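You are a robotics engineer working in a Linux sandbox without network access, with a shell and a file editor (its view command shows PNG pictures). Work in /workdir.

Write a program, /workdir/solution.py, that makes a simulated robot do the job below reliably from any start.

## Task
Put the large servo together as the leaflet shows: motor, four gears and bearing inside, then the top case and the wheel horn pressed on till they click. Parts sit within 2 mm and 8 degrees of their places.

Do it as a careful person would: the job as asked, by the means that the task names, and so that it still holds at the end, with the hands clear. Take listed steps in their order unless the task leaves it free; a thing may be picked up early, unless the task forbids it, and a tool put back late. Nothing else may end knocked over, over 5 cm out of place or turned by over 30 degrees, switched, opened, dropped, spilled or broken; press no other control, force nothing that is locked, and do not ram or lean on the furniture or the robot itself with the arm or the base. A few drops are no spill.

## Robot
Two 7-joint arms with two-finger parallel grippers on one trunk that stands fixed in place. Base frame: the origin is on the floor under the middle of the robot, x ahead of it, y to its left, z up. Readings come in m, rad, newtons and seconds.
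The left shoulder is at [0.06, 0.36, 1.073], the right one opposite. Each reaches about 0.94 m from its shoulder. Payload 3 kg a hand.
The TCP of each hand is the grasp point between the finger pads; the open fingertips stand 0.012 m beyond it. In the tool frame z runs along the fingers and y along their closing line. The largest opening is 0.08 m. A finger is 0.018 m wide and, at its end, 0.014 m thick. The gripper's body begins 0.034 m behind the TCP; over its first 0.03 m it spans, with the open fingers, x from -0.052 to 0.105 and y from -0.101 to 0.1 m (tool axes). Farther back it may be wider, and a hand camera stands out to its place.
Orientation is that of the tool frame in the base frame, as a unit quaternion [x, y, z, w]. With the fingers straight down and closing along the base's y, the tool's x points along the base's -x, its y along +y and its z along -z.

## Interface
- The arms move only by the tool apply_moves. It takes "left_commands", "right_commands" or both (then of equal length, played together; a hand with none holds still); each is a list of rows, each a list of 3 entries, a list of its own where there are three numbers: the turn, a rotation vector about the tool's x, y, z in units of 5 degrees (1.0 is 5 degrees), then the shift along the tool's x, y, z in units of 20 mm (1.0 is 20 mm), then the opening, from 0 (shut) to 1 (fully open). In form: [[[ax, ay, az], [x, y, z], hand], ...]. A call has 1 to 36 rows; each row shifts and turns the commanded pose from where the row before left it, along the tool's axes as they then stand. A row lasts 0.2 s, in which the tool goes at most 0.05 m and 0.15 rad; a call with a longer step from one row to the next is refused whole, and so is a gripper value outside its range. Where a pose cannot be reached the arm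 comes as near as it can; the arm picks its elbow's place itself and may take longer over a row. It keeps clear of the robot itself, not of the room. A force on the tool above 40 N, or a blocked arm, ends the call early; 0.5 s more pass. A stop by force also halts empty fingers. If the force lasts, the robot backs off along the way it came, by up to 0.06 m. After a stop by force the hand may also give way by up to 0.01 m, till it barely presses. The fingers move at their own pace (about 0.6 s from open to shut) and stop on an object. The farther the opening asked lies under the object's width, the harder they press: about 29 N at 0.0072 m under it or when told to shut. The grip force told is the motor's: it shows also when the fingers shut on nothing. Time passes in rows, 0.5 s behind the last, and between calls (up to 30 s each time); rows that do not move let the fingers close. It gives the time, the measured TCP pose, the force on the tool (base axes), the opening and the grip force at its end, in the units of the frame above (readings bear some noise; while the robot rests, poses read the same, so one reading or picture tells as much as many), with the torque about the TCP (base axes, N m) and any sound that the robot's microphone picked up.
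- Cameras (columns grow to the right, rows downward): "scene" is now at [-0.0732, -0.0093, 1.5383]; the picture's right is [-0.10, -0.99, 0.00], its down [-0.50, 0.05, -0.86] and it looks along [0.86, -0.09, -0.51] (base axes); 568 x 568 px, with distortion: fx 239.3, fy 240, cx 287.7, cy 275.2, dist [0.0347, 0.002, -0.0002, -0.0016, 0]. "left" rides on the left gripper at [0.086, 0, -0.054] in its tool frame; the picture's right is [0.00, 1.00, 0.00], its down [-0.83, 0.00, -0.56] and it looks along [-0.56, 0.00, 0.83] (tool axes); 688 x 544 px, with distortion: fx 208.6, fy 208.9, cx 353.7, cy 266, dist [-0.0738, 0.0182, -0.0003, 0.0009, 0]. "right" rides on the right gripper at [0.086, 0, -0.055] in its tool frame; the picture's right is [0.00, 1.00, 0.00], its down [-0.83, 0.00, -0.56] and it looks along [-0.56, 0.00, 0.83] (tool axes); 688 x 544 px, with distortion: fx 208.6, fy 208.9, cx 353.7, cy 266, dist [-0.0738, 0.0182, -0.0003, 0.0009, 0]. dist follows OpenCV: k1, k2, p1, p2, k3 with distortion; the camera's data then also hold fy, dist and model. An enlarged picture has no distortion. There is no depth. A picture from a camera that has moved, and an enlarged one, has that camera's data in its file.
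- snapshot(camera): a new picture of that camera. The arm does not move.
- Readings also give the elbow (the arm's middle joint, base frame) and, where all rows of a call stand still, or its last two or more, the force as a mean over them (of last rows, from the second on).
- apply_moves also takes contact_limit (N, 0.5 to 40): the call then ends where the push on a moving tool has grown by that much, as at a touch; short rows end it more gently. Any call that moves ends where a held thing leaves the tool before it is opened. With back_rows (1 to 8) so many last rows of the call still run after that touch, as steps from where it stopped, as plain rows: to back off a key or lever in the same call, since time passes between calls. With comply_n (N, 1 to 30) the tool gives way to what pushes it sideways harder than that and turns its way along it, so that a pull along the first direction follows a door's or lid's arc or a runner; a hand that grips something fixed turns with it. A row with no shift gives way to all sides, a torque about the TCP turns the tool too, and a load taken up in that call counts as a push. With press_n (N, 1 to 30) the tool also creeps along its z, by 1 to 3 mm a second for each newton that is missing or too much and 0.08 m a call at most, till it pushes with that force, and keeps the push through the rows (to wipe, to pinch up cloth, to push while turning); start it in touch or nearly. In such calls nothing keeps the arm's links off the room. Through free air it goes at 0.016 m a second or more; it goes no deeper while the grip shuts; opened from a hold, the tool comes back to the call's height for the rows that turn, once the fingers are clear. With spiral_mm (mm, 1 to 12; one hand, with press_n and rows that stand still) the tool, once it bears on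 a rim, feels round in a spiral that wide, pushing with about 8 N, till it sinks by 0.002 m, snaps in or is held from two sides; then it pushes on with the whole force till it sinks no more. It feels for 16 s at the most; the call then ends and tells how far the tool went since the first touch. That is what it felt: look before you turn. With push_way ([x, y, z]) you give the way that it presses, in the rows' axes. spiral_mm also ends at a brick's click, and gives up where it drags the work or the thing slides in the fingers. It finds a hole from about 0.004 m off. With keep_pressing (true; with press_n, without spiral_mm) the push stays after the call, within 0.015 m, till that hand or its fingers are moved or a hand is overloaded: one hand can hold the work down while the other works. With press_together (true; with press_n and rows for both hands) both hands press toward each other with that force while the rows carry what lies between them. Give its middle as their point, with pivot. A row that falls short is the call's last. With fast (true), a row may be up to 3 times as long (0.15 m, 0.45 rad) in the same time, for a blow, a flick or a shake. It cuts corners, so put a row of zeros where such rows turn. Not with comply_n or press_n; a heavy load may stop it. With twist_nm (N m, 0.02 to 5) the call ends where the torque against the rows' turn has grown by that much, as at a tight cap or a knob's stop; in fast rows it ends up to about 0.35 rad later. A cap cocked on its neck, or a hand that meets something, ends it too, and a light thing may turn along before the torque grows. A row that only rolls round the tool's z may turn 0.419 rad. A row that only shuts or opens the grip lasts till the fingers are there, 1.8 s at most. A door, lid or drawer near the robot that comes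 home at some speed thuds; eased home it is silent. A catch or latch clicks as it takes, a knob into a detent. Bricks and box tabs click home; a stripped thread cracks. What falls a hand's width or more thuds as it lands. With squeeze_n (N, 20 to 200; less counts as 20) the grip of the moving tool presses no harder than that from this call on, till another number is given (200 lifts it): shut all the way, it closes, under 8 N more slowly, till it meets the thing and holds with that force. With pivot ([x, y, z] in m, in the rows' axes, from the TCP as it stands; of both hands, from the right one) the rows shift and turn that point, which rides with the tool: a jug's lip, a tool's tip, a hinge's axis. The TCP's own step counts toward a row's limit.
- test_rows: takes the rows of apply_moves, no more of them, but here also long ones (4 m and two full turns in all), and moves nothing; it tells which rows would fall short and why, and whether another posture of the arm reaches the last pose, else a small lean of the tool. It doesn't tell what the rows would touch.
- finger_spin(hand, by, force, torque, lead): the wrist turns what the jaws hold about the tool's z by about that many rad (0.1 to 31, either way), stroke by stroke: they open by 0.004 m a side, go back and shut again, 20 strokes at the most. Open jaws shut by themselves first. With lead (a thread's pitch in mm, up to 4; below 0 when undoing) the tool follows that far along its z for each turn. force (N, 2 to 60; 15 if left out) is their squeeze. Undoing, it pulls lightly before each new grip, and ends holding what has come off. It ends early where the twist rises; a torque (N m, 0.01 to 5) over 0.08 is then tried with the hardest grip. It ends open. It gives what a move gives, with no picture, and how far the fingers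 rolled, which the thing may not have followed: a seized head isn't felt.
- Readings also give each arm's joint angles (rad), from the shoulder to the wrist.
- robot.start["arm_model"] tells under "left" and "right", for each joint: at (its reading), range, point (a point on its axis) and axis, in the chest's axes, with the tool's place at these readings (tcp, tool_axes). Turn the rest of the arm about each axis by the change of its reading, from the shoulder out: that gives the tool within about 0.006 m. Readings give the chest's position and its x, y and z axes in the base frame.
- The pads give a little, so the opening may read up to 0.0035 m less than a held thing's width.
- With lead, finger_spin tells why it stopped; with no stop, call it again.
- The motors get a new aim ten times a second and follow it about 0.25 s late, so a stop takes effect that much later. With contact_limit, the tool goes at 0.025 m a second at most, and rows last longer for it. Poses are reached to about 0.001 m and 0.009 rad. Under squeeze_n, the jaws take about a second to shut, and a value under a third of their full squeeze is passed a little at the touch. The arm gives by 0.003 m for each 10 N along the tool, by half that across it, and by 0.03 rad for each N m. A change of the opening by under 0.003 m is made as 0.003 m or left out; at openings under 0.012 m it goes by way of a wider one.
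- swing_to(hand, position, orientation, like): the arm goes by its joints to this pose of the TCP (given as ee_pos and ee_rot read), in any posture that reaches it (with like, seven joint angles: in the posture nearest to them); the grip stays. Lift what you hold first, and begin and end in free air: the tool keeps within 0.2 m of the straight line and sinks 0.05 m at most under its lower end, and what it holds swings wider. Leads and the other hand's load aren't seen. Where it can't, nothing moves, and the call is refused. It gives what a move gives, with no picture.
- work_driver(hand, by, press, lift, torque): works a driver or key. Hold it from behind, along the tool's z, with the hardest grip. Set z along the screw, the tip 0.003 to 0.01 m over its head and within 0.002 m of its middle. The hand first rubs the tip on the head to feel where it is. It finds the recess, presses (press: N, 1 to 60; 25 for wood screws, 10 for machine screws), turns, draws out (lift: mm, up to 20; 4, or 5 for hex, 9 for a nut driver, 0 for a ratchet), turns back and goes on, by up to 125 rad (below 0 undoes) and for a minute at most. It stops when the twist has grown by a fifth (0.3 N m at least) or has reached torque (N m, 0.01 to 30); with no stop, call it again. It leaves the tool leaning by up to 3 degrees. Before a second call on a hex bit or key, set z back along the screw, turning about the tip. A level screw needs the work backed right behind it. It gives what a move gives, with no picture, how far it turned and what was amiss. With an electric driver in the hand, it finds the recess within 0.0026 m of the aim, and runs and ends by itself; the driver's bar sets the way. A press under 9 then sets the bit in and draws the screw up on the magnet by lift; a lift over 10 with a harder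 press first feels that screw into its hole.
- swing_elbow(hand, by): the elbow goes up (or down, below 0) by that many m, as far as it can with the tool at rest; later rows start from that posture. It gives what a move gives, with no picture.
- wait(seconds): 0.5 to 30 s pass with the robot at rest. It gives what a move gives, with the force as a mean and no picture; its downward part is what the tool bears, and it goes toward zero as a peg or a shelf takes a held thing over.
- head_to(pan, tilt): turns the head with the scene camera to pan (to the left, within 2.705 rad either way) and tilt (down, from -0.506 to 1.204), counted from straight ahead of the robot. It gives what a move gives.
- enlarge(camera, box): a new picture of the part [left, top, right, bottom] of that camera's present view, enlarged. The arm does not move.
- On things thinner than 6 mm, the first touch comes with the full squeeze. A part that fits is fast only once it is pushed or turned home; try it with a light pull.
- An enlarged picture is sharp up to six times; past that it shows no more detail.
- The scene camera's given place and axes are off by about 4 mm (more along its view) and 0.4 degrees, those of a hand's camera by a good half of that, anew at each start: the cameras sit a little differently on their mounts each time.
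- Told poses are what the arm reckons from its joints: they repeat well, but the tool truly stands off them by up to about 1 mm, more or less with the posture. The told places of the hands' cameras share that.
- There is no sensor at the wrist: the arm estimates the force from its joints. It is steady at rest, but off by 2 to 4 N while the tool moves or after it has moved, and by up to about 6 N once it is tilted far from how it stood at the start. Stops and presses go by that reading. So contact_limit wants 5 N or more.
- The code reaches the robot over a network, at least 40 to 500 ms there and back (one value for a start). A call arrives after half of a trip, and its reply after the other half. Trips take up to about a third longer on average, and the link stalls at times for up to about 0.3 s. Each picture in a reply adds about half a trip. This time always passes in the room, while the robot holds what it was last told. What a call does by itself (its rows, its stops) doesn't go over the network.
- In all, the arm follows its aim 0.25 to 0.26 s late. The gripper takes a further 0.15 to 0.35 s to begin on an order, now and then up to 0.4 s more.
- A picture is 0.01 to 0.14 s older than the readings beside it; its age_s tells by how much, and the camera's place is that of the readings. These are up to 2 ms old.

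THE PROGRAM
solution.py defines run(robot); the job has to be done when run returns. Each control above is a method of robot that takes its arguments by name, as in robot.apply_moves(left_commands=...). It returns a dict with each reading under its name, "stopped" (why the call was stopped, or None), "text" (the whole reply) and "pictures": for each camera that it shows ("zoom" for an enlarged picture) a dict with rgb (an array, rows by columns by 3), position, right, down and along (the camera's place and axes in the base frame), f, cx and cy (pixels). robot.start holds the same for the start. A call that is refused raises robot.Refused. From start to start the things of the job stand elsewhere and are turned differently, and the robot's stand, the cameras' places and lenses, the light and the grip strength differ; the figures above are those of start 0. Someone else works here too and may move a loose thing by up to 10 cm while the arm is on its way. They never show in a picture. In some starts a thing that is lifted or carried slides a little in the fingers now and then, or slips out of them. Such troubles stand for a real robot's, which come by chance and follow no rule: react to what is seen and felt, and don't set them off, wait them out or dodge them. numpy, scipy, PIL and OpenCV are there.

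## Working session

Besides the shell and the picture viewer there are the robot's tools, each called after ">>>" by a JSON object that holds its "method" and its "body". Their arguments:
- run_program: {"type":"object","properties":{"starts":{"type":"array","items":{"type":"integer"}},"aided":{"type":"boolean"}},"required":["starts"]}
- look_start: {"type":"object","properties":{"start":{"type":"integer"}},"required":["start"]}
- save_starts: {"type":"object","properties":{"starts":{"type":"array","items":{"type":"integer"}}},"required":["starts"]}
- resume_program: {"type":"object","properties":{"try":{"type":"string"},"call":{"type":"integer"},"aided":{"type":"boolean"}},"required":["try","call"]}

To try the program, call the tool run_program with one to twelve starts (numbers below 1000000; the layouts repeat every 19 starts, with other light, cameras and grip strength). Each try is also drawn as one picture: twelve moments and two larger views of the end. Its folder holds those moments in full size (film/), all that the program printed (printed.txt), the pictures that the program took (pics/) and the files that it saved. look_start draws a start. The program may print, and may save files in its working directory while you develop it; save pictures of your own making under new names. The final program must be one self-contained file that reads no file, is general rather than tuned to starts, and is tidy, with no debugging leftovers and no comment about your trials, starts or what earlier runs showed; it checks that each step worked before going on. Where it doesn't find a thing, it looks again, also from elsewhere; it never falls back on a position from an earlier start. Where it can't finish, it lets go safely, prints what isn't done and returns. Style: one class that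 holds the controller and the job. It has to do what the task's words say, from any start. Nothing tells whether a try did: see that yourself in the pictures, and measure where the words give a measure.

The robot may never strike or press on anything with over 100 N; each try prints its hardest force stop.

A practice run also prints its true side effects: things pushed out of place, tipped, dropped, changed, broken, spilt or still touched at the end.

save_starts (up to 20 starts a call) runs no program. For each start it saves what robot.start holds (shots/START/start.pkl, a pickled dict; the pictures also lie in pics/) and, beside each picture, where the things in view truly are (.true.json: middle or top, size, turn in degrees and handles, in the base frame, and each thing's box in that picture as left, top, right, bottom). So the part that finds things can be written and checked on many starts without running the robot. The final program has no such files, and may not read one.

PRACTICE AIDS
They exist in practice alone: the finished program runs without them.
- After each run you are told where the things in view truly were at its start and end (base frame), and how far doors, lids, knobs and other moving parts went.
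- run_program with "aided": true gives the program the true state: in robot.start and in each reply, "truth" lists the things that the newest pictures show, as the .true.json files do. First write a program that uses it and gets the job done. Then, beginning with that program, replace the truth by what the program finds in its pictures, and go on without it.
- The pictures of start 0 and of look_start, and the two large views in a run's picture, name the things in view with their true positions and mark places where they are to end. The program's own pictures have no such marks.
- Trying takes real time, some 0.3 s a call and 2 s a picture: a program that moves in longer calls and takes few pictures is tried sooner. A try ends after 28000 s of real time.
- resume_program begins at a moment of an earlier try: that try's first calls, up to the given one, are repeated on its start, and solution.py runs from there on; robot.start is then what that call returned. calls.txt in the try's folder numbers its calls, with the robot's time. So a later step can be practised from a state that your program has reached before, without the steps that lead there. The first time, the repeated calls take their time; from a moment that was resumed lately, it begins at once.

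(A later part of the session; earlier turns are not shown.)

>>> {"method": "run_program", "body": {"starts": [106,107,108,109,110,111]}}

```text
start 106: the program ran to its end; ended at 433 s after 257 calls; force stops 0; side effects: none; picture: runs/034_start106/film.png
truly, at the start (base frame, m): servo motor middle [0.843, -0.029, 0.767], turned 59.0 degrees; nylon gear middle [0.815, 0.225, 0.766], turned -90.0 degrees; brass gear middle [0.705, 0.14, 0.766], turned -90.0 degrees; alloy gear middle [0.815, 0.135, 0.767], turned -90.0 degrees; output gear middle [0.705, 0.23, 0.774], turned -90.0 degrees; ball bearing middle [0.705, -0.105, 0.764], turned -90.0 degrees; servo top case middle [0.752, -0.217, 0.77], turned -173.0 degrees; wheel horn middle [0.614, -0.212, 0.759], turned 177.0 degrees; gear grease jar middle [0.64, 0.37, 0.769], turned -90.0 degrees; canopy polish bottle middle [0.715, 0.37, 0.789], turned -90.0 degrees; bearing oil bottle middle [0.79, 0.37, 0.78], turned -90.0 degrees; folded teal t-shirt middle [0.688, -0.435, 0.771], turned -89.0 degrees; folded teal t-shirt middle [0.697, -0.442, 0.75], turned -91.0 degrees; lower servo case middle [0.775, 0.01, 0.783], turned -90.0 degrees; servo building board middle [0.755, 0.01, 0.754], turned -90.0 degrees; red towel middle [0.73, 0.537, 0.763], its own corners [[0.682, 0.52, 0.745], [0.672, 0.455, 0.746], [0.792, 0.552, 0.745], [0.777, 0.639, 0.752]], 21% lying open
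truly, at the end (base frame, m): nylon gear middle [0.776, 0.014, 0.791], turned -160.0 degrees; brass gear middle [0.776, -0.007, 0.797], turned -130.0 degrees; alloy gear middle [0.776, 0.014, 0.803], turned -159.0 degrees; output gear middle [0.776, -0.007, 0.817], turned -177.0 degrees; ball bearing middle [0.776, -0.007, 0.814], turned -60.0 degrees; servo top case middle [0.776, 0.01, 0.804], turned -90.0 degrees; wheel horn middle [0.776, -0.007, 0.83], turned 180.0 degrees; gear grease jar middle [0.64, 0.37, 0.769], turned -90.0 degrees; folded teal t-shirt middle [0.688, -0.435, 0.771], turned -89.0 degrees; canopy polish bottle middle [0.715, 0.37, 0.789], turned -90.0 degrees; folded teal t-shirt middle [0.697, -0.442, 0.75], turned -91.0 degrees; red towel middle [0.73, 0.537, 0.763], its own corners [[0.682, 0.52, 0.745], [0.672, 0.455, 0.746], [0.792, 0.552, 0.745], [0.777, 0.639, 0.752]], 21% lying open; bearing oil bottle middle [0.79, 0.37, 0.78], turned -90.0 degrees; caddy middle [0.745, 0.535, 0.756], turned -90.0 degrees
The servo is assembled.

start 107: the program ran to its end; ended at 432 s after 265 calls; force stops 0; side effects: none; picture: runs/034_start107/film.png
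truly, at the start (base frame, m): servo motor middle [0.686, 0.057, 0.767], turned -127.0 degrees; nylon gear middle [0.815, 0.225, 0.766], turned -90.0 degrees; brass gear middle [0.705, 0.14, 0.766], turned -90.0 degrees; alloy gear middle [0.815, 0.135, 0.767], turned -90.0 degrees; output gear middle [0.705, 0.23, 0.774], turned -90.0 degrees; ball bearing middle [0.705, -0.105, 0.764], turned -90.0 degrees; servo top case middle [0.843, -0.224, 0.77], turned -157.0 degrees; wheel horn middle [0.641, -0.222, 0.759], turned -159.0 degrees; gear grease jar middle [0.64, 0.37, 0.769], turned -90.0 degrees; canopy polish bottle middle [0.715, 0.37, 0.789], turned -90.0 degrees; bearing oil bottle middle [0.79, 0.37, 0.78], turned -90.0 degrees; folded teal t-shirt middle [0.688, -0.435, 0.771], turned -89.0 degrees; folded teal t-shirt middle [0.697, -0.442, 0.75], turned -91.0 degrees; red towel middle [0.73, 0.537, 0.763], its own corners [[0.682, 0.52, 0.745], [0.672, 0.455, 0.746], [0.792, 0.552, 0.745], [0.777, 0.639, 0.752]], 21% lying open; caddy middle [0.745, 0.535, 0.756], turned -90.0 degrees; lower servo case middle [0.775, 0.01, 0.783], turned -90.0 degrees
truly, at the end (base frame, m): servo motor middle [0.776, 0.032, 0.775], turned -67.0 degrees; nylon gear middle [0.776, 0.014, 0.791], turned -160.0 degrees; brass gear middle [0.776, -0.007, 0.797], turned -130.0 degrees; alloy gear middle [0.776, 0.014, 0.803], turned -159.0 degrees; output gear middle [0.775, -0.006, 0.817], turned -179.0 degrees; ball bearing middle [0.775, -0.006, 0.814], turned -60.0 degrees; servo top case middle [0.776, 0.011, 0.804], turned -90.0 degrees; wheel horn middle [0.775, -0.006, 0.83], turned -91.0 degrees; gear grease jar middle [0.64, 0.37, 0.769], turned -90.0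 degrees; folded teal t-shirt middle [0.688, -0.435, 0.771], turned -89.0 degrees; canopy polish bottle middle [0.715, 0.37, 0.789], turned -90.0 degrees; folded teal t-shirt middle [0.697, -0.442, 0.75], turned -91.0 degrees; red towel middle [0.73, 0.537, 0.763], its own corners [[0.682, 0.52, 0.745], [0.672, 0.455, 0.746], [0.792, 0.552, 0.745], [0.777, 0.639, 0.752]], 21% lying open; bearing oil bottle middle [0.79, 0.37, 0.78], turned -90.0 degrees; caddy middle [0.745, 0.535, 0.756], turned -90.0 degrees
The servo is assembled.

start 108: the program ran to its end; ended at 489 s after 282 calls; force stops 0; side effects: none; picture: runs/034_start108/film.png
truly, at the start (base frame, m): servo motor middle [0.822, 0.076, 0.767], turned 126.0 degrees; nylon gear middle [0.815, 0.275, 0.766], turned -90.0 degrees; brass gear middle [0.705, 0.19, 0.766], turned -90.0 degrees; alloy gear middle [0.815, 0.185, 0.767], turned -90.0 degrees; output gear middle [0.705, 0.28, 0.774], turned -90.0 degrees; ball bearing middle [0.705, -0.055, 0.764], turned -90.0 degrees; servo top case middle [0.741, -0.16, 0.77], turned 27.0 degrees; wheel horn middle [0.72, -0.228, 0.759], turned 1.0 degrees; gear grease jar middle [0.64, 0.42, 0.769], turned -90.0 degrees; canopy polish bottle middle [0.715, 0.42, 0.789], turned -90.0 degrees; bearing oil bottle middle [0.79, 0.42, 0.78], turned -90.0 degrees; lower servo case middle [0.775, 0.06, 0.783], turned -90.0 degrees; servo building board middle [0.755, 0.06, 0.754], turned -90.0 degrees; folded teal t-shirt middle [0.688, -0.385, 0.771], turned -89.0 degrees; folded teal t-shirt middle [0.697, -0.392, 0.75], turned -91.0 degrees; red towel middle [0.73, 0.587, 0.763], its own corners [[0.682, 0.57, 0.745], [0.672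, 0.505, 0.746], [0.792, 0.602, 0.745], [0.777, 0.689, 0.752]], 21% lying open
truly, at the end (base frame, m): servo motor middle [0.775, 0.082, 0.775], turned -164.0 degrees; nylon gear middle [0.775, 0.064, 0.791], turned -170.0 degrees; brass gear middle [0.776, 0.043, 0.797], turned -149.0 degrees; alloy gear middle [0.775, 0.064, 0.803], turned -170.0 degrees; output gear middle [0.776, 0.044, 0.817], turned -78.0 degrees; ball bearing middle [0.776, 0.044, 0.814], turned -110.0 degrees; servo top case middle [0.776, 0.061, 0.804], turned -90.0 degrees; wheel horn middle [0.776, 0.044, 0.83], turned 90.0 degrees; gear grease jar middle [0.64, 0.42, 0.769], turned -90.0 degrees; folded teal t-shirt middle [0.688, -0.385, 0.771], turned -89.0 degrees; canopy polish bottle middle [0.715, 0.42, 0.789], turned -90.0 degrees; folded teal t-shirt middle [0.697, -0.392, 0.75], turned -91.0 degrees; bearing oil bottle middle [0.79, 0.42, 0.78], turned -90.0 degrees; red towel middle [0.73, 0.587, 0.763], its own corners [[0.682, 0.57, 0.745], [0.672, 0.505, 0.746], [0.792, 0.602, 0.745], [0.777, 0.689, 0.752]], 21% lying open; caddy middle [0.745, 0.585, 0.756], turned -90.0 degrees
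The servo is assembled.

start 109: the program ran to its end; ended at 527 s after 291 calls; force stops 0; side effects: none; picture: runs/034_start109/film.png
truly, at the start (base frame, m): servo motor middle [0.661, 0.201, 0.767], turned -36.0 degrees; nylon gear middle [0.815, 0.225, 0.766], turned -90.0 degrees; brass gear middle [0.705, 0.14, 0.766], turned -90.0 degrees; alloy gear middle [0.815, 0.135, 0.767], turned -90.0 degrees; output gear middle [0.705, 0.23, 0.774], turned -90.0 degrees; ball bearing middle [0.705, -0.105, 0.764], turned -90.0 degrees; servo top case middle [0.632, -0.202, 0.77], turned -120.0 degrees; wheel horn middle [0.749, -0.194, 0.759], turned -17.0 degrees; gear grease jar middle [0.64, 0.37, 0.769], turned -90.0 degrees; lower servo case middle [0.775, 0.01, 0.783], turned -90.0 degrees; servo building board middle [0.755, 0.01, 0.754], turned -90.0 degrees; canopy polish bottle middle [0.715, 0.37, 0.789], turned -90.0 degrees; folded teal t-shirt middle [0.688, -0.435, 0.771], turned -89.0 degrees
truly, at the end (base frame, m): servo motor middle [0.776, 0.031, 0.775], turned 0.0 degrees; nylon gear middle [0.775, 0.014, 0.791], turned -161.0 degrees; brass gear middle [0.775, -0.007, 0.797], turned -129.0 degrees; alloy gear middle [0.776, 0.014, 0.803], turned -159.0 degrees; output gear middle [0.775, -0.007, 0.817], turned -179.0 degrees; ball bearing middle [0.775, -0.006, 0.814], turned -60.0 degrees; servo top case middle [0.776, 0.011, 0.804], turned -90.0 degrees; wheel horn middle [0.775, -0.007, 0.83], turned 0.0 degrees; gear grease jar middle [0.64, 0.37, 0.769], turned -90.0 degrees; folded teal t-shirt middle [0.688, -0.435, 0.771], turned -89.0 degrees; canopy polish bottle middle [0.715, 0.37, 0.789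], turned -90.0 degrees; folded teal t-shirt middle [0.697, -0.442, 0.75], turned -91.0 degrees; red towel middle [0.73, 0.537, 0.763], its own corners [[0.682, 0.52, 0.745], [0.672, 0.455, 0.746], [0.792, 0.552, 0.745], [0.777, 0.639, 0.752]], 21% lying open; bearing oil bottle middle [0.79, 0.37, 0.78], turned -90.0 degrees; caddy middle [0.745, 0.535, 0.756], turned -90.0 degrees
The servo is assembled.

start 110: the program ran to its end; ended at 532 s after 281 calls; force stops 0; side effects: none; picture: runs/034_start110/film.png
truly, at the start (base frame, m): servo motor middle [0.622, -0.031, 0.767], turned -65.0 degrees; nylon gear middle [0.815, 0.225, 0.766], turned -90.0 degrees; brass gear middle [0.705, 0.14, 0.766], turned -90.0 degrees; alloy gear middle [0.815, 0.135, 0.767], turned -90.0 degrees; output gear middle [0.705, 0.23, 0.774], turned -90.0 degrees; ball bearing middle [0.705, -0.105, 0.764], turned -90.0 degrees; servo top case middle [0.754, -0.184, 0.77], turned 84.0 degrees; wheel horn middle [0.614, -0.169, 0.759], turned 173.0 degrees; gear grease jar middle [0.64, 0.37, 0.769], turned -90.0 degrees; canopy polish bottle middle [0.715, 0.37, 0.789], turned -90.0 degrees; bearing oil bottle middle [0.79, 0.37, 0.78], turned -90.0 degrees; red towel middle [0.73, 0.537, 0.763], its own corners [[0.682, 0.52, 0.745], [0.672, 0.455, 0.746], [0.792, 0.552, 0.745], [0.777, 0.639, 0.752]], 21% lying open; lower servo case middle [0.775, 0.01, 0.783], turned -90.0 degrees; servo building board middle [0.755, 0.01, 0.754], turned -90.0 degrees; caddy middle [0.745, 0.535, 0.756], turned -90.0 degrees; folded teal t-shirt middle [0.688, -0.435, 0.771], turned -89.0 degrees
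truly, at the end (base frame, m): servo motor middle [0.775, 0.032, 0.775], turned -16.0 degrees; nylon gear middle [0.776, 0.014, 0.791], turned -160.0 degrees; brass gear middle [0.776, -0.007, 0.797], turned -129.0 degrees; alloy gear middle [0.775, 0.014, 0.803], turned -159.0 degrees; output gear middle [0.775, -0.007, 0.817], turned -178.0 degrees; ball bearing middle [0.775, -0.007, 0.814], turned -59.0 degrees; servo top case middle [0.775, 0.01, 0.804], turned -90.0 degrees; wheel horn middle [0.775, -0.007, 0.83], turned -179.0 degrees; gear grease jar middle [0.64, 0.37, 0.769], turned -90.0 degrees; folded teal t-shirt middle [0.688, -0.435, 0.771], turned -89.0 degrees; canopy polish bottle middle [0.715, 0.37, 0.789], turned -90.0 degrees; folded teal t-shirt middle [0.697, -0.442, 0.75], turned -91.0 degrees; red towel middle [0.73, 0.537, 0.763], its own corners [[0.682, 0.52, 0.745], [0.672, 0.455, 0.746], [0.792, 0.552, 0.745], [0.777, 0.639, 0.752]], 21% lying open; bearing oil bottle middle [0.79, 0.37, 0.78], turned -90.0 degrees; caddy middle [0.745, 0.535, 0.756], turned -90.0 degrees
The servo is assembled.

start 111: the program ran to its end; ended at 455 s after 276 calls; force stops 0; side effects: none; picture: runs/034_start111/film.png
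truly, at the start (base frame, m): servo motor middle [0.868, 0.016, 0.767], turned -160.0 degrees; nylon gear middle [0.815, 0.175, 0.766], turned -90.0 degrees; brass gear middle [0.705, 0.09, 0.766], turned -90.0 degrees; alloy gear middle [0.815, 0.085, 0.767], turned -90.0 degrees; output gear middle [0.705, 0.18, 0.774], turned -90.0 degrees; ball bearing middle [0.705, -0.155, 0.764], turned -90.0 degrees; servo top case middle [0.765, -0.229, 0.77], turned 51.0 degrees; wheel horn middle [0.691, -0.217, 0.759], turned 178.0 degrees; gear grease jar middle [0.64, 0.32, 0.769], turned -90.0 degrees; canopy polish bottle middle [0.715, 0.32, 0.789], turned -90.0 degrees; bearing oil bottle middle [0.79, 0.32, 0.78], turned -90.0 degrees
truly, at the end (base frame, m): servo motor middle [0.775, -0.019, 0.775], turned 130.0 degrees; nylon gear middle [0.776, -0.036, 0.791], turned -180.0 degrees; brass gear middle [0.776, -0.057, 0.797], turned -35.0 degrees; alloy gear middle [0.776, -0.036, 0.803], turned -139.0 degrees; output gear middle [0.775, -0.057, 0.817], turned -99.0 degrees; ball bearing middle [0.776, -0.057, 0.814], turned -59.0 degrees; servo top case middle [0.776, -0.04, 0.804], turned -90.0 degrees; wheel horn middle [0.775, -0.057, 0.83], turned 180.0 degrees; gear grease jar middle [0.64, 0.32, 0.769], turned -90.0 degrees; folded teal t-shirt middle [0.688, -0.485, 0.771], turned -89.0 degrees; canopy polish bottle middle [0.715, 0.32, 0.789], turned -90.0 degrees; folded teal t-shirt middle [0.697, -0.492, 0.75], turned -91.0 degrees; red towel middle [0.73, 0.487, 0.763], its own corners [[0.682, 0.47, 0.745], [0.672, 0.405, 0.746], [0.792, 0.502, 0.745], [0.777, 0.589, 0.752]], 21% lying open; caddy middle [0.745, 0.485, 0.756], turned -90.0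 degrees; bearing oil bottle middle [0.79, 0.32, 0.78], turned -90.0 degrees
The servo is assembled.
```

```bash
cd /workdir/dev; cat sheet.py; cat cmap.py; python cmap.py ../runs/034_start106 0 70 | head -90; cat ../runs/034_start106/printed.txt
```

```text
import sys, glob, cv2, numpy as np, os
run, a, b = sys.argv[1], int(sys.argv[2]), int(sys.argv[3]); size = int(sys.argv[4]) if len(sys.argv) > 4 else 200
fs = [f for f in sorted(glob.glob(f'/workdir/runs/{run}/pics/*_zoom.png')) if a <= int(os.path.basename(f).split('_')[0]) <= b]
tiles = []
for f in fs:
    im = cv2.resize(cv2.imread(f), (size, size), interpolation=cv2.INTER_AREA)
    cv2.putText(im, os.path.basename(f).split('_')[0], (3, 14), 0, 0.5, (0, 255, 255), 1); tiles.append(im)
n = 1400 // size
while len(tiles) % n: tiles.append(np.zeros_like(tiles[0]))
cv2.imwrite('/tmp/a.png', np.vstack([np.hstack(tiles[i:i + n]) for i in range(0, len(tiles), n)]))
print(len(fs))
import sys, glob, os
run = sys.argv[1]; a, b = int(sys.argv[2]), int(sys.argv[3])
pics = [os.path.basename(f).split('_')[0] for f in sorted(glob.glob(f'/workdir/runs/{run}/pics/*_zoom.png'))]
k = 0; last = 0; out = []
for l in open(f'/workdir/runs/{run}/calls.txt'):
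    n, t, _, what = l.split()[:4]; n = int(n); t = float(t)
    s = f'{n}:{t - last:.1f}' if what == 'apply_moves' else ''
    if what == 'enlarge': s = f'[{pics[k]}]'; k += 1
    last = t
    if a <= n <= b and s: out.append(s)
print(' '.join(out))
1:2.0 2:2.4 [005] 5:1.7 [008] 8:1.7 [012] [014] [016] [018] 17:3.1 18:3.2 [023] 21:1.7 [027] 24:1.8 [030] [033] [035] [037] 33:1.9 [041] 36:14.9 [045] 39:33.9 40:2.8 [050] 43:3.8 [054] 46:19.9 47:5.2 [060] 50:2.7 [063] 53:1.6 54:1.8 55:3.2 [069] [071] 60:3.8 [075] [077] 65:2.6 66:1.8 67:1.3 68:1.9 [084]
The servo is assembled.
```

View /workdir/runs/034_start106/film.png

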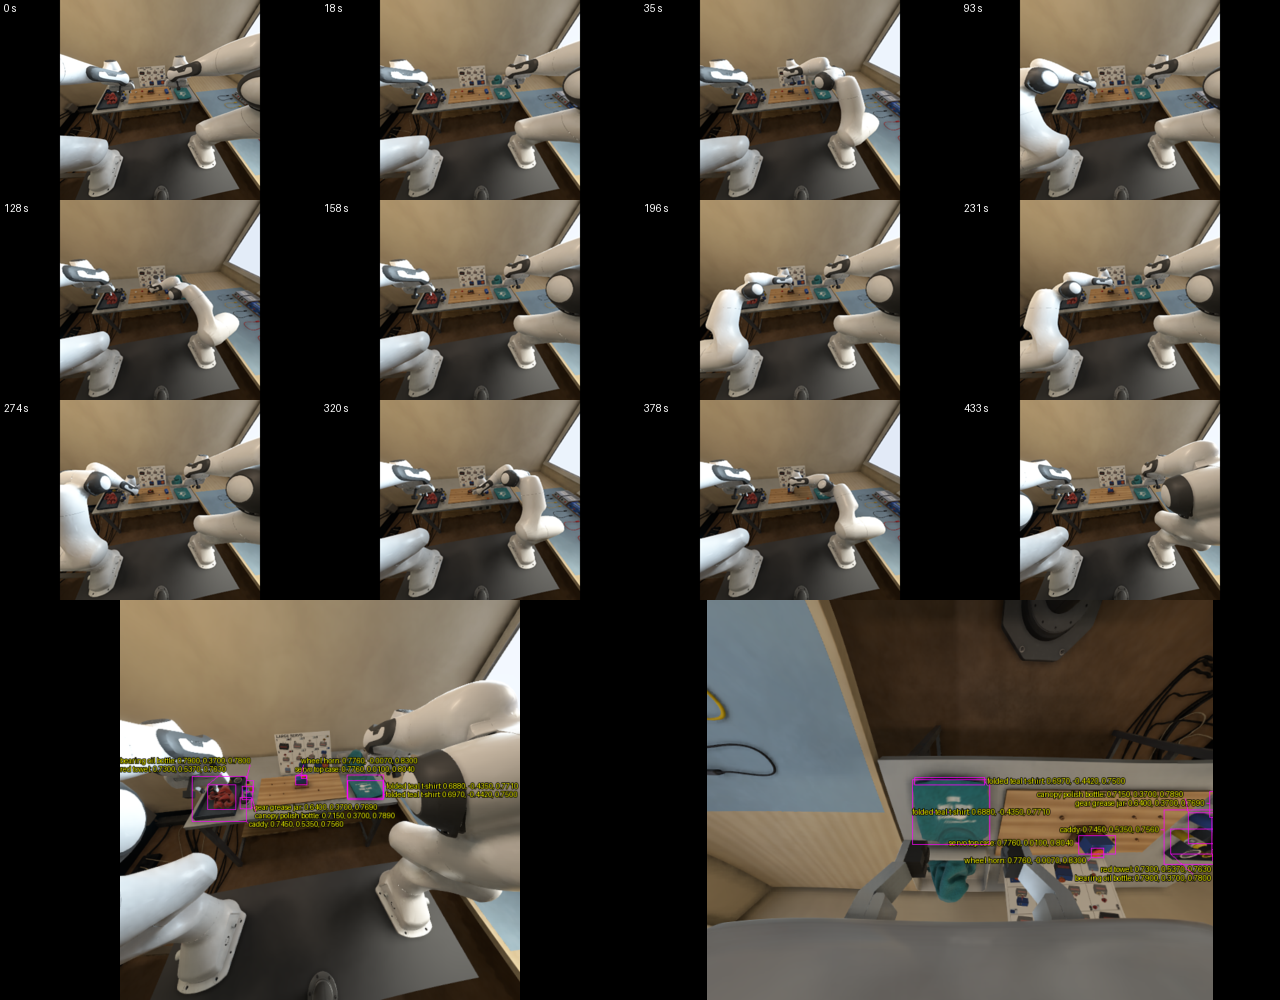

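```bash
cd /workdir/dev; python sheet.py 034_start106 18 135 200; python cmap.py 034_start106 0 300
```

```text
31
1:2.0 2:2.4 [005] 5:1.7 [008] 8:1.7 [012] [014] [016] [018] 17:3.1 18:3.2 [023] 21:1.7 [027] 24:1.8 [030] [033] [035] [037] 33:1.9 [041] 36:14.9 [045] 39:33.9 40:2.8 [050] 43:3.8 [054] 46:19.9 47:5.2 [060] 50:2.7 [063] 53:1.6 54:1.8 55:3.2 [069] [071] 60:3.8 [075] [077] 65:2.6 66:1.8 67:1.3 68:1.9 [084] [086] 73:4.8 74:4.6 [091] 77:2.7 [095] 80:1.5 81:1.6 82:4.9 [101] [103] 87:2.6 [106] [108] 92:2.2 93:3.0 94:1.4 95:1.8 [115] [118] 100:3.6 [121] 103:2.7 [124] 106:1.6 107:1.6 108:4.2 [130] [132] 113:3.0 [136] [138] 118:2.4 119:2.4 120:1.4 121:1.8 [145] [147] 126:3.3 [150] 129:2.7 [153] 132:1.7 133:1.5 134:4.3 [159] [161] 139:2.0 [164] [167] 144:1.7 145:2.2 146:1.6 147:1.8 [173] [175] 152:5.9 [179] 155:2.5 [182] 158:1.6 159:1.6 160:5.4 [188] [190] 165:2.3 [193] [195] 170:1.7 171:1.6 172:1.8 173:1.8 [202] [204] 178:5.4 179:4.2 [208] 182:2.3 [212] 185:1.4 186:1.6 187:3.8 [217] [219] 192:2.1 [222] [224] 197:1.8 198:2.4 199:1.5 200:1.8 [231] [233] 205:3.0 [236] 208:2.8 [239] 211:2.0 212:2.1 213:5.6 [245] [247] 218:2.5 [250] [252] 223:1.4 224:2.6 225:1.0 226:1.0 227:0.8 228:1.4 229:1.8 230:4.6 231:5.7 [264] 234:2.9 [268] 237:2.0 238:1.6 239:5.6 [273] [275] 244:2.1 [278] [280] 249:1.8 250:1.6 251:1.0 252:0.9 253:1.0 254:0.8 255:1.8 256:1.8 257:4.2
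```

View /tmp/a.png

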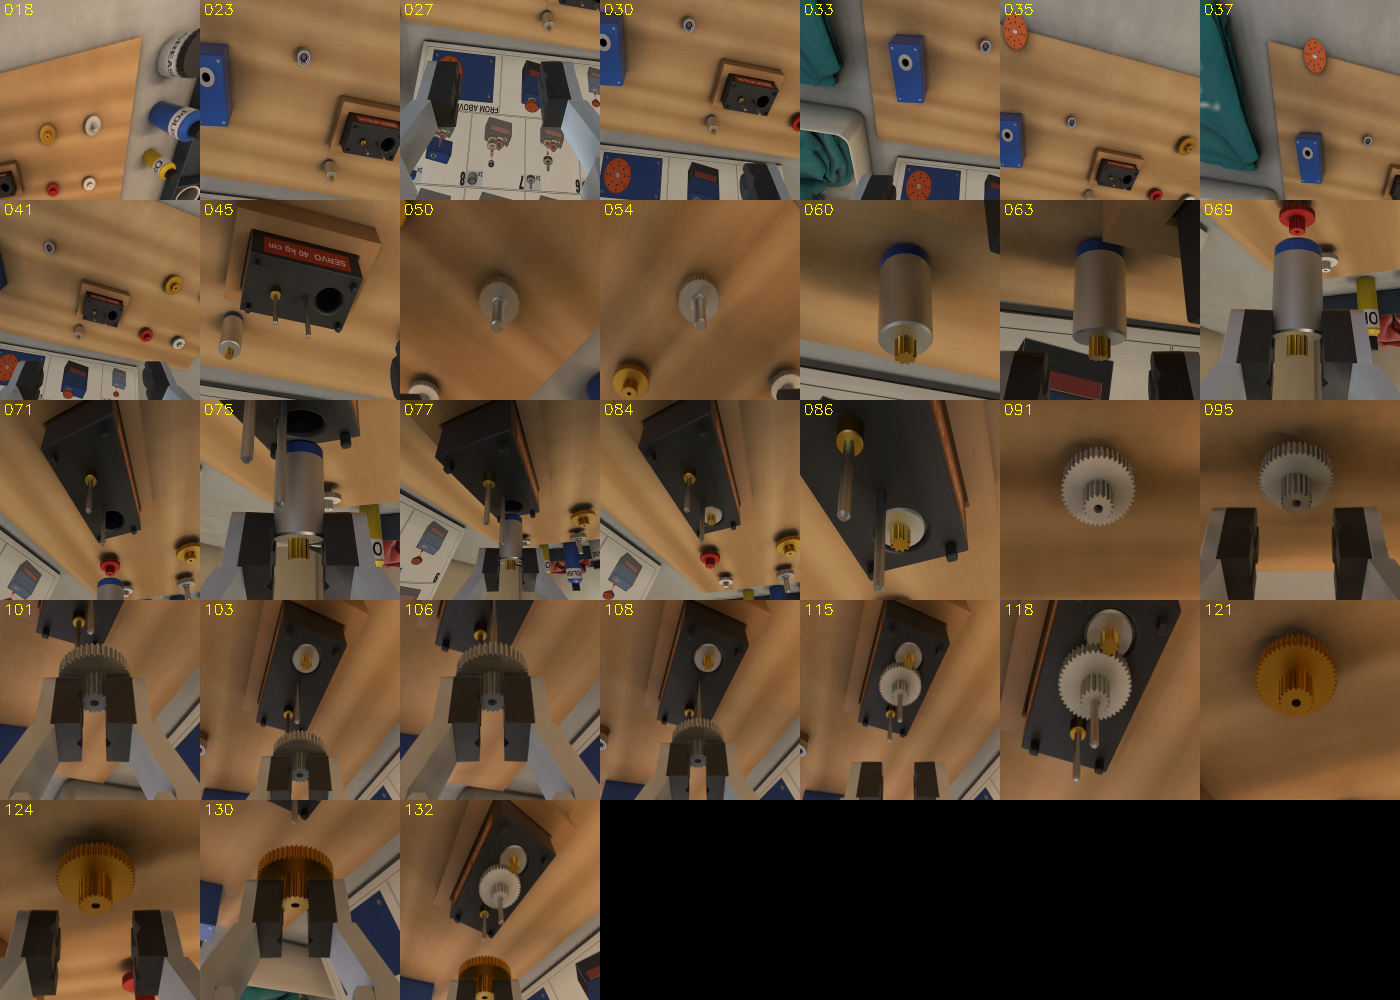

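```bash
cd /workdir/dev; for s in 107 108 109 110 111; do echo "== $s"; python cmap.py 034_start$s 0 400; done; head -5 ../runs/034_start107/calls.txt; grep -il "left the tool" ../runs/034_*/* 2>/dev/null
```

```text
== 107
1:2.2 2:2.5 [005] 5:1.6 [008] 8:2.0 [012] [014] [016] [018] 17:3.0 18:3.1 [023] 21:1.8 [027] 24:1.7 [030] [032] [035] [037] 33:1.8 [041] 36:15.4 [045] 39:33.8 40:2.9 [050] 43:3.6 [054] 46:7.7 [058] 49:3.8 [062] 52:20.5 53:5.2 [067] 56:2.5 [071] 59:1.6 60:1.5 61:3.0 [077] [079] 66:3.8 [083] [085] 71:2.4 72:1.7 73:1.4 74:1.7 [092] [094] 79:4.9 80:4.2 [099] 83:2.3 [102] 86:1.5 87:1.6 88:4.9 [108] [110] 93:2.6 [114] [116] 98:2.2 99:2.9 100:1.3 101:1.8 [123] [125] 106:3.5 [128] 109:2.6 [132] 112:1.5 113:1.6 114:4.1 [137] [139] 119:2.8 [143] [145] 124:2.2 125:2.4 126:2.0 127:1.7 [152] [154] 132:3.2 [157] 135:2.5 [160] 138:1.6 139:1.5 140:4.2 [166] [168] 145:2.0 [171] [173] 150:1.7 151:2.1 152:2.0 153:1.7 [180] [182] 158:5.9 [186] 161:2.5 [189] 164:1.5 165:1.7 166:5.4 [194] [197] 171:2.2 [200] [202] 176:1.8 177:1.5 178:1.6 179:1.7 [208] [210] 184:5.4 185:4.0 [215] 188:2.3 [218] 191:1.3 192:1.5 193:3.6 [223] [226] 198:2.0 [229] [231] 203:1.9 204:2.3 205:1.8 206:1.7 [237] [239] 211:3.0 [243] 214:2.8 [246] 217:1.9 218:1.5 219:5.6 [251] [253] 224:2.4 [257] [259] 229:1.3 230:2.6 231:0.9 232:0.9 233:1.0 234:0.7 235:1.6 236:1.7 237:6.1 [271] 240:2.9 [274] 243:1.9 244:1.5 245:5.6 [279] [281] 250:2.2 [285] [287] 255:1.8 256:1.5 257:0.9 258:1.0 259:0.9 260:1.0 261:0.9 262:0.8 263:1.3 264:1.7 265:4.0
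== 108
1:2.4 2:2.2 [005] 5:1.9 [008] 8:2.0 [012] [014] [016] [019] 17:3.2 18:3.1 [024] 21:1.8 [027] 24:1.8 [031] [033] [035] [038] 33:2.0 [041] 36:15.4 [045] 39:34.2 40:3.7 [050] 43:3.9 [054] 46:12.6 47:3.6 [059] 50:3.9 [063] 53:6.7 54:5.2 [068] 57:2.6 [072] 60:1.5 61:1.7 62:4.2 [078] [080] 67:3.9 [084] [086] 72:2.5 73:1.9 74:1.6 75:1.8 [093] [095] 80:4.1 [099] 83:2.5 [102] 86:1.6 87:1.6 88:4.9 [108] [110] 93:2.6 [113] [115] 98:2.2 99:3.0 100:1.6 101:1.9 [122] [125] 106:4.1 [128] 109:2.5 [131] 112:1.6 113:1.6 114:4.3 [137] [139] 119:2.8 [143] [145] 124:2.6 125:2.4 126:1.8 127:1.9 [152] [154] 132:3.8 [157] 135:2.6 [160] 138:1.6 139:1.6 140:4.5 [166] [168] 145:2.0 [171] [174] 150:1.8 151:2.2 152:1.4 153:1.8 [180] [182] 158:6.0 [186] 161:2.5 [189] 164:1.6 165:1.6 166:5.5 [194] [197] 171:2.3 [200] [202] 176:1.8 177:1.6 178:1.6 179:1.9 [208] [210] 184:4.9 [214] 187:2.4 [217] 190:1.4 191:1.8 192:3.9 [222] [224] 197:2.1 [228] [230] 202:1.9 203:2.4 204:1.4 205:1.8 [236] [238] 210:4.3 211:7.6 [243] 214:2.9 [246] 217:1.9 218:1.8 219:7.7 220:2.5 221:2.0 222:1.8 223:1.6 [256] 226:3.7 [259] 229:11.2 [263] 232:2.9 [266] 235:1.8 236:1.7 237:5.0 [271] [273] 242:2.6 [276] [279] 247:1.4 248:2.8 249:1.1 250:1.0 251:1.0 252:1.0 253:0.8 254:1.5 255:1.8 256:6.7 [291] 259:2.8 [295] 262:1.9 263:1.6 264:6.3 [300] [302] 269:2.2 [305] [307] 274:1.9 275:1.6 276:1.1 277:1.0 278:1.0 279:0.8 280:1.6 281:1.9 282:4.2
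== 109
1:2.8 2:2.7 [005] 5:1.7 [008] 8:1.9 [012] [014] [016] [019] 17:3.2 18:3.2 [024] 21:1.7 [027] 24:2.0 [031] [033] [035] [038] 33:1.9 [041] 36:14.2 [045] 39:33.9 40:3.0 [050] 43:3.7 [054] 46:16.9 [058] 49:3.9 [062] 52:7.6 53:3.6 [067] 56:3.8 [071] 59:7.3 [075] 62:2.6 [078] 65:1.7 66:1.6 67:3.7 68:1.6 69:1.8 71:4.4 72:3.8 [091] 75:3.7 [094] 78:33.7 79:4.9 [099] 82:2.7 [102] 85:1.6 86:1.7 87:2.7 [108] [110] 92:4.0 [114] [116] 97:2.5 98:1.8 99:1.5 100:1.8 [122] [125] 105:4.7 106:4.4 [129] 109:2.5 [133] 112:1.7 113:1.7 114:4.8 [138] [140] 119:2.6 [144] [146] 124:2.0 125:3.1 126:1.4 127:1.9 [152] [154] 132:3.5 [158] 135:2.5 [161] 138:1.7 139:1.6 140:4.2 [166] [168] 145:2.8 [172] [174] 150:2.2 151:2.5 152:1.6 153:1.8 [180] [183] 158:3.1 [186] 161:2.6 [189] 164:1.6 165:1.8 166:4.3 [194] [197] 171:2.0 [200] [202] 176:1.6 177:2.3 178:2.0 179:1.8 [208] [210] 184:5.8 [214] 187:2.6 [217] 190:1.5 191:1.9 192:5.4 [222] [224] 197:2.2 [228] [230] 202:1.7 203:1.6 204:1.6 205:1.9 [236] [238] 210:5.4 211:4.0 [243] 214:2.4 [246] 217:1.4 218:1.8 219:3.7 [251] [253] 224:2.2 [256] [258] 229:2.0 230:2.4 231:1.6 232:2.0 [265] [267] 237:3.0 [270] 240:2.8 [273] 243:2.0 244:1.6 245:6.1 [279] [281] 250:2.5 [284] [286] 255:1.4 256:2.6 257:1.0 258:1.1 259:1.0 260:0.8 261:1.5 262:1.8 263:4.0 [298] 266:2.9 [301] 269:1.9 270:1.6 271:4.5 [306] [308] 276:2.0 [311] [313] 281:1.8 282:1.6 283:1.1 284:1.0 285:1.0 286:1.0 287:1.1 288:0.8 289:1.7 290:1.8 291:4.0
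== 110
1:2.3 2:2.5 [005] 5:1.9 [008] 8:2.3 [012] [014] [016] [019] 17:3.4 18:3.4 [024] 21:1.8 [027] 24:2.1 [031] [033] [035] [038] 33:2.3 [041] 36:14.9 [045] 39:34.1 40:3.0 [050] 43:4.1 [054] 46:16.4 47:3.7 [059] 50:4.0 [063] 53:9.2 [067] 56:2.9 [070] 59:1.8 60:1.8 61:4.2 [076] [079] 66:4.1 [082] [084] 71:2.6 72:2.0 73:1.8 74:2.0 [092] [094] 79:5.0 80:4.4 [099] 83:2.7 [102] 86:1.8 87:1.8 88:5.0 [108] [110] 93:2.8 [113] [115] 98:2.5 99:3.2 100:1.7 101:2.0 [122] [125] 106:3.9 [128] 109:2.8 [131] 112:1.8 113:1.8 114:4.4 [137] [139] 119:3.1 [142] [145] 124:2.5 125:2.6 126:1.8 127:1.9 [151] [154] 132:3.5 [157] 135:2.8 [160] 138:1.9 139:1.7 140:4.4 [166] [168] 145:2.2 [171] [173] 150:1.9 151:2.4 152:1.8 153:2.0 [180] [182] 158:6.1 [185] 161:2.7 [189] 164:1.7 165:1.9 166:5.6 [194] [196] 171:2.4 [200] [202] 176:2.1 177:1.7 178:1.6 179:2.0 [208] [210] 184:5.6 185:4.0 [215] 188:2.7 [218] 191:1.6 192:1.7 193:4.1 [223] [226] 198:2.3 [229] [231] 203:2.2 204:2.5 205:1.8 206:2.0 [237] [239] 211:3.4 [243] 214:3.0 [246] 217:2.1 218:1.7 219:5.3 220:2.8 221:1.6 222:2.0 223:5.0 [256] 226:3.9 [259] 229:11.8 [263] 232:3.1 [266] 235:2.0 236:2.3 237:5.4 [271] [273] 242:2.7 [277] [279] 247:1.7 248:2.7 249:1.2 250:1.2 251:0.9 252:1.6 253:2.0 254:4.1 [289] 257:3.1 [292] 260:2.2 261:1.7 262:5.5 [298] [300] 267:2.3 [303] [305] 272:2.0 273:1.8 274:1.1 275:1.2 276:1.1 277:1.2 278:1.0 279:1.5 280:2.0 281:4.2
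== 111
1:2.2 2:2.5 [005] 5:1.6 [008] 8:1.7 [012] [014] [016] [018] 17:3.0 18:3.0 [023] 21:1.8 [027] 24:1.9 [030] [033] [035] [037] 33:1.9 [041] 36:14.5 [045] 39:33.9 40:3.6 [050] 43:3.7 [054] 46:10.1 [058] 49:2.6 [061] 52:1.6 53:1.6 54:4.2 [068] [070] 59:3.4 [074] [076] 64:1.9 65:1.8 66:1.5 67:1.8 [083] [085] 72:5.1 [089] 75:2.4 [092] 78:1.5 79:1.6 80:5.1 [098] [100] 85:2.8 [104] [106] 90:2.4 91:2.9 92:1.6 93:1.8 [113] [115] 98:5.0 99:5.4 [120] 102:2.6 [124] 105:1.6 106:1.6 107:4.2 [129] [132] 112:2.3 [135] [137] 117:1.8 118:2.4 119:1.6 120:1.8 [144] [146] 125:4.7 126:4.4 [151] 129:2.5 [154] 132:1.6 133:1.6 134:3.2 [160] [162] 139:2.2 [165] [167] 144:1.8 145:2.2 146:1.4 147:1.8 [174] [176] 152:5.1 153:5.4 [181] 156:2.4 [184] 159:1.5 160:1.6 161:5.4 [190] [192] 166:2.2 [195] [197] 171:1.8 172:1.6 173:1.6 174:1.7 [204] [206] 179:3.3 [209] 182:2.2 [212] 185:1.3 186:1.6 187:3.8 [218] [220] 192:2.0 [223] [225] 197:1.8 198:2.4 199:1.8 200:1.8 [232] [234] 205:2.7 [237] 208:2.9 [240] 211:1.8 212:2.1 213:6.3 214:2.6 215:1.6 216:1.8 217:5.0 [250] 220:3.8 [253] 223:9.8 [257] 226:2.9 [260] 229:1.9 230:2.0 231:5.3 [265] [267] 236:2.5 [271] [273] 241:1.3 242:2.6 243:1.0 244:1.0 245:0.9 246:0.8 247:1.4 248:1.8 249:3.6 [284] 252:2.9 [288] 255:1.9 256:1.5 257:4.5 [293] [295] 262:2.2 [298] [300] 267:1.9 268:1.6 269:0.9 270:1.0 271:1.0 272:1.0 273:0.8 274:1.4 275:1.8 276:3.7
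1 2.2 s apply_moves
2 4.7 s apply_moves
3 5.7 s wait
4 5.8 s enlarge
5 7.4 s apply_moves
../runs/034_start106/solution.py
../runs/034_start107/solution.py
../runs/034_start108/solution.py
../runs/034_start109/solution.py
../runs/034_start110/solution.py
../runs/034_start111/solution.py
```

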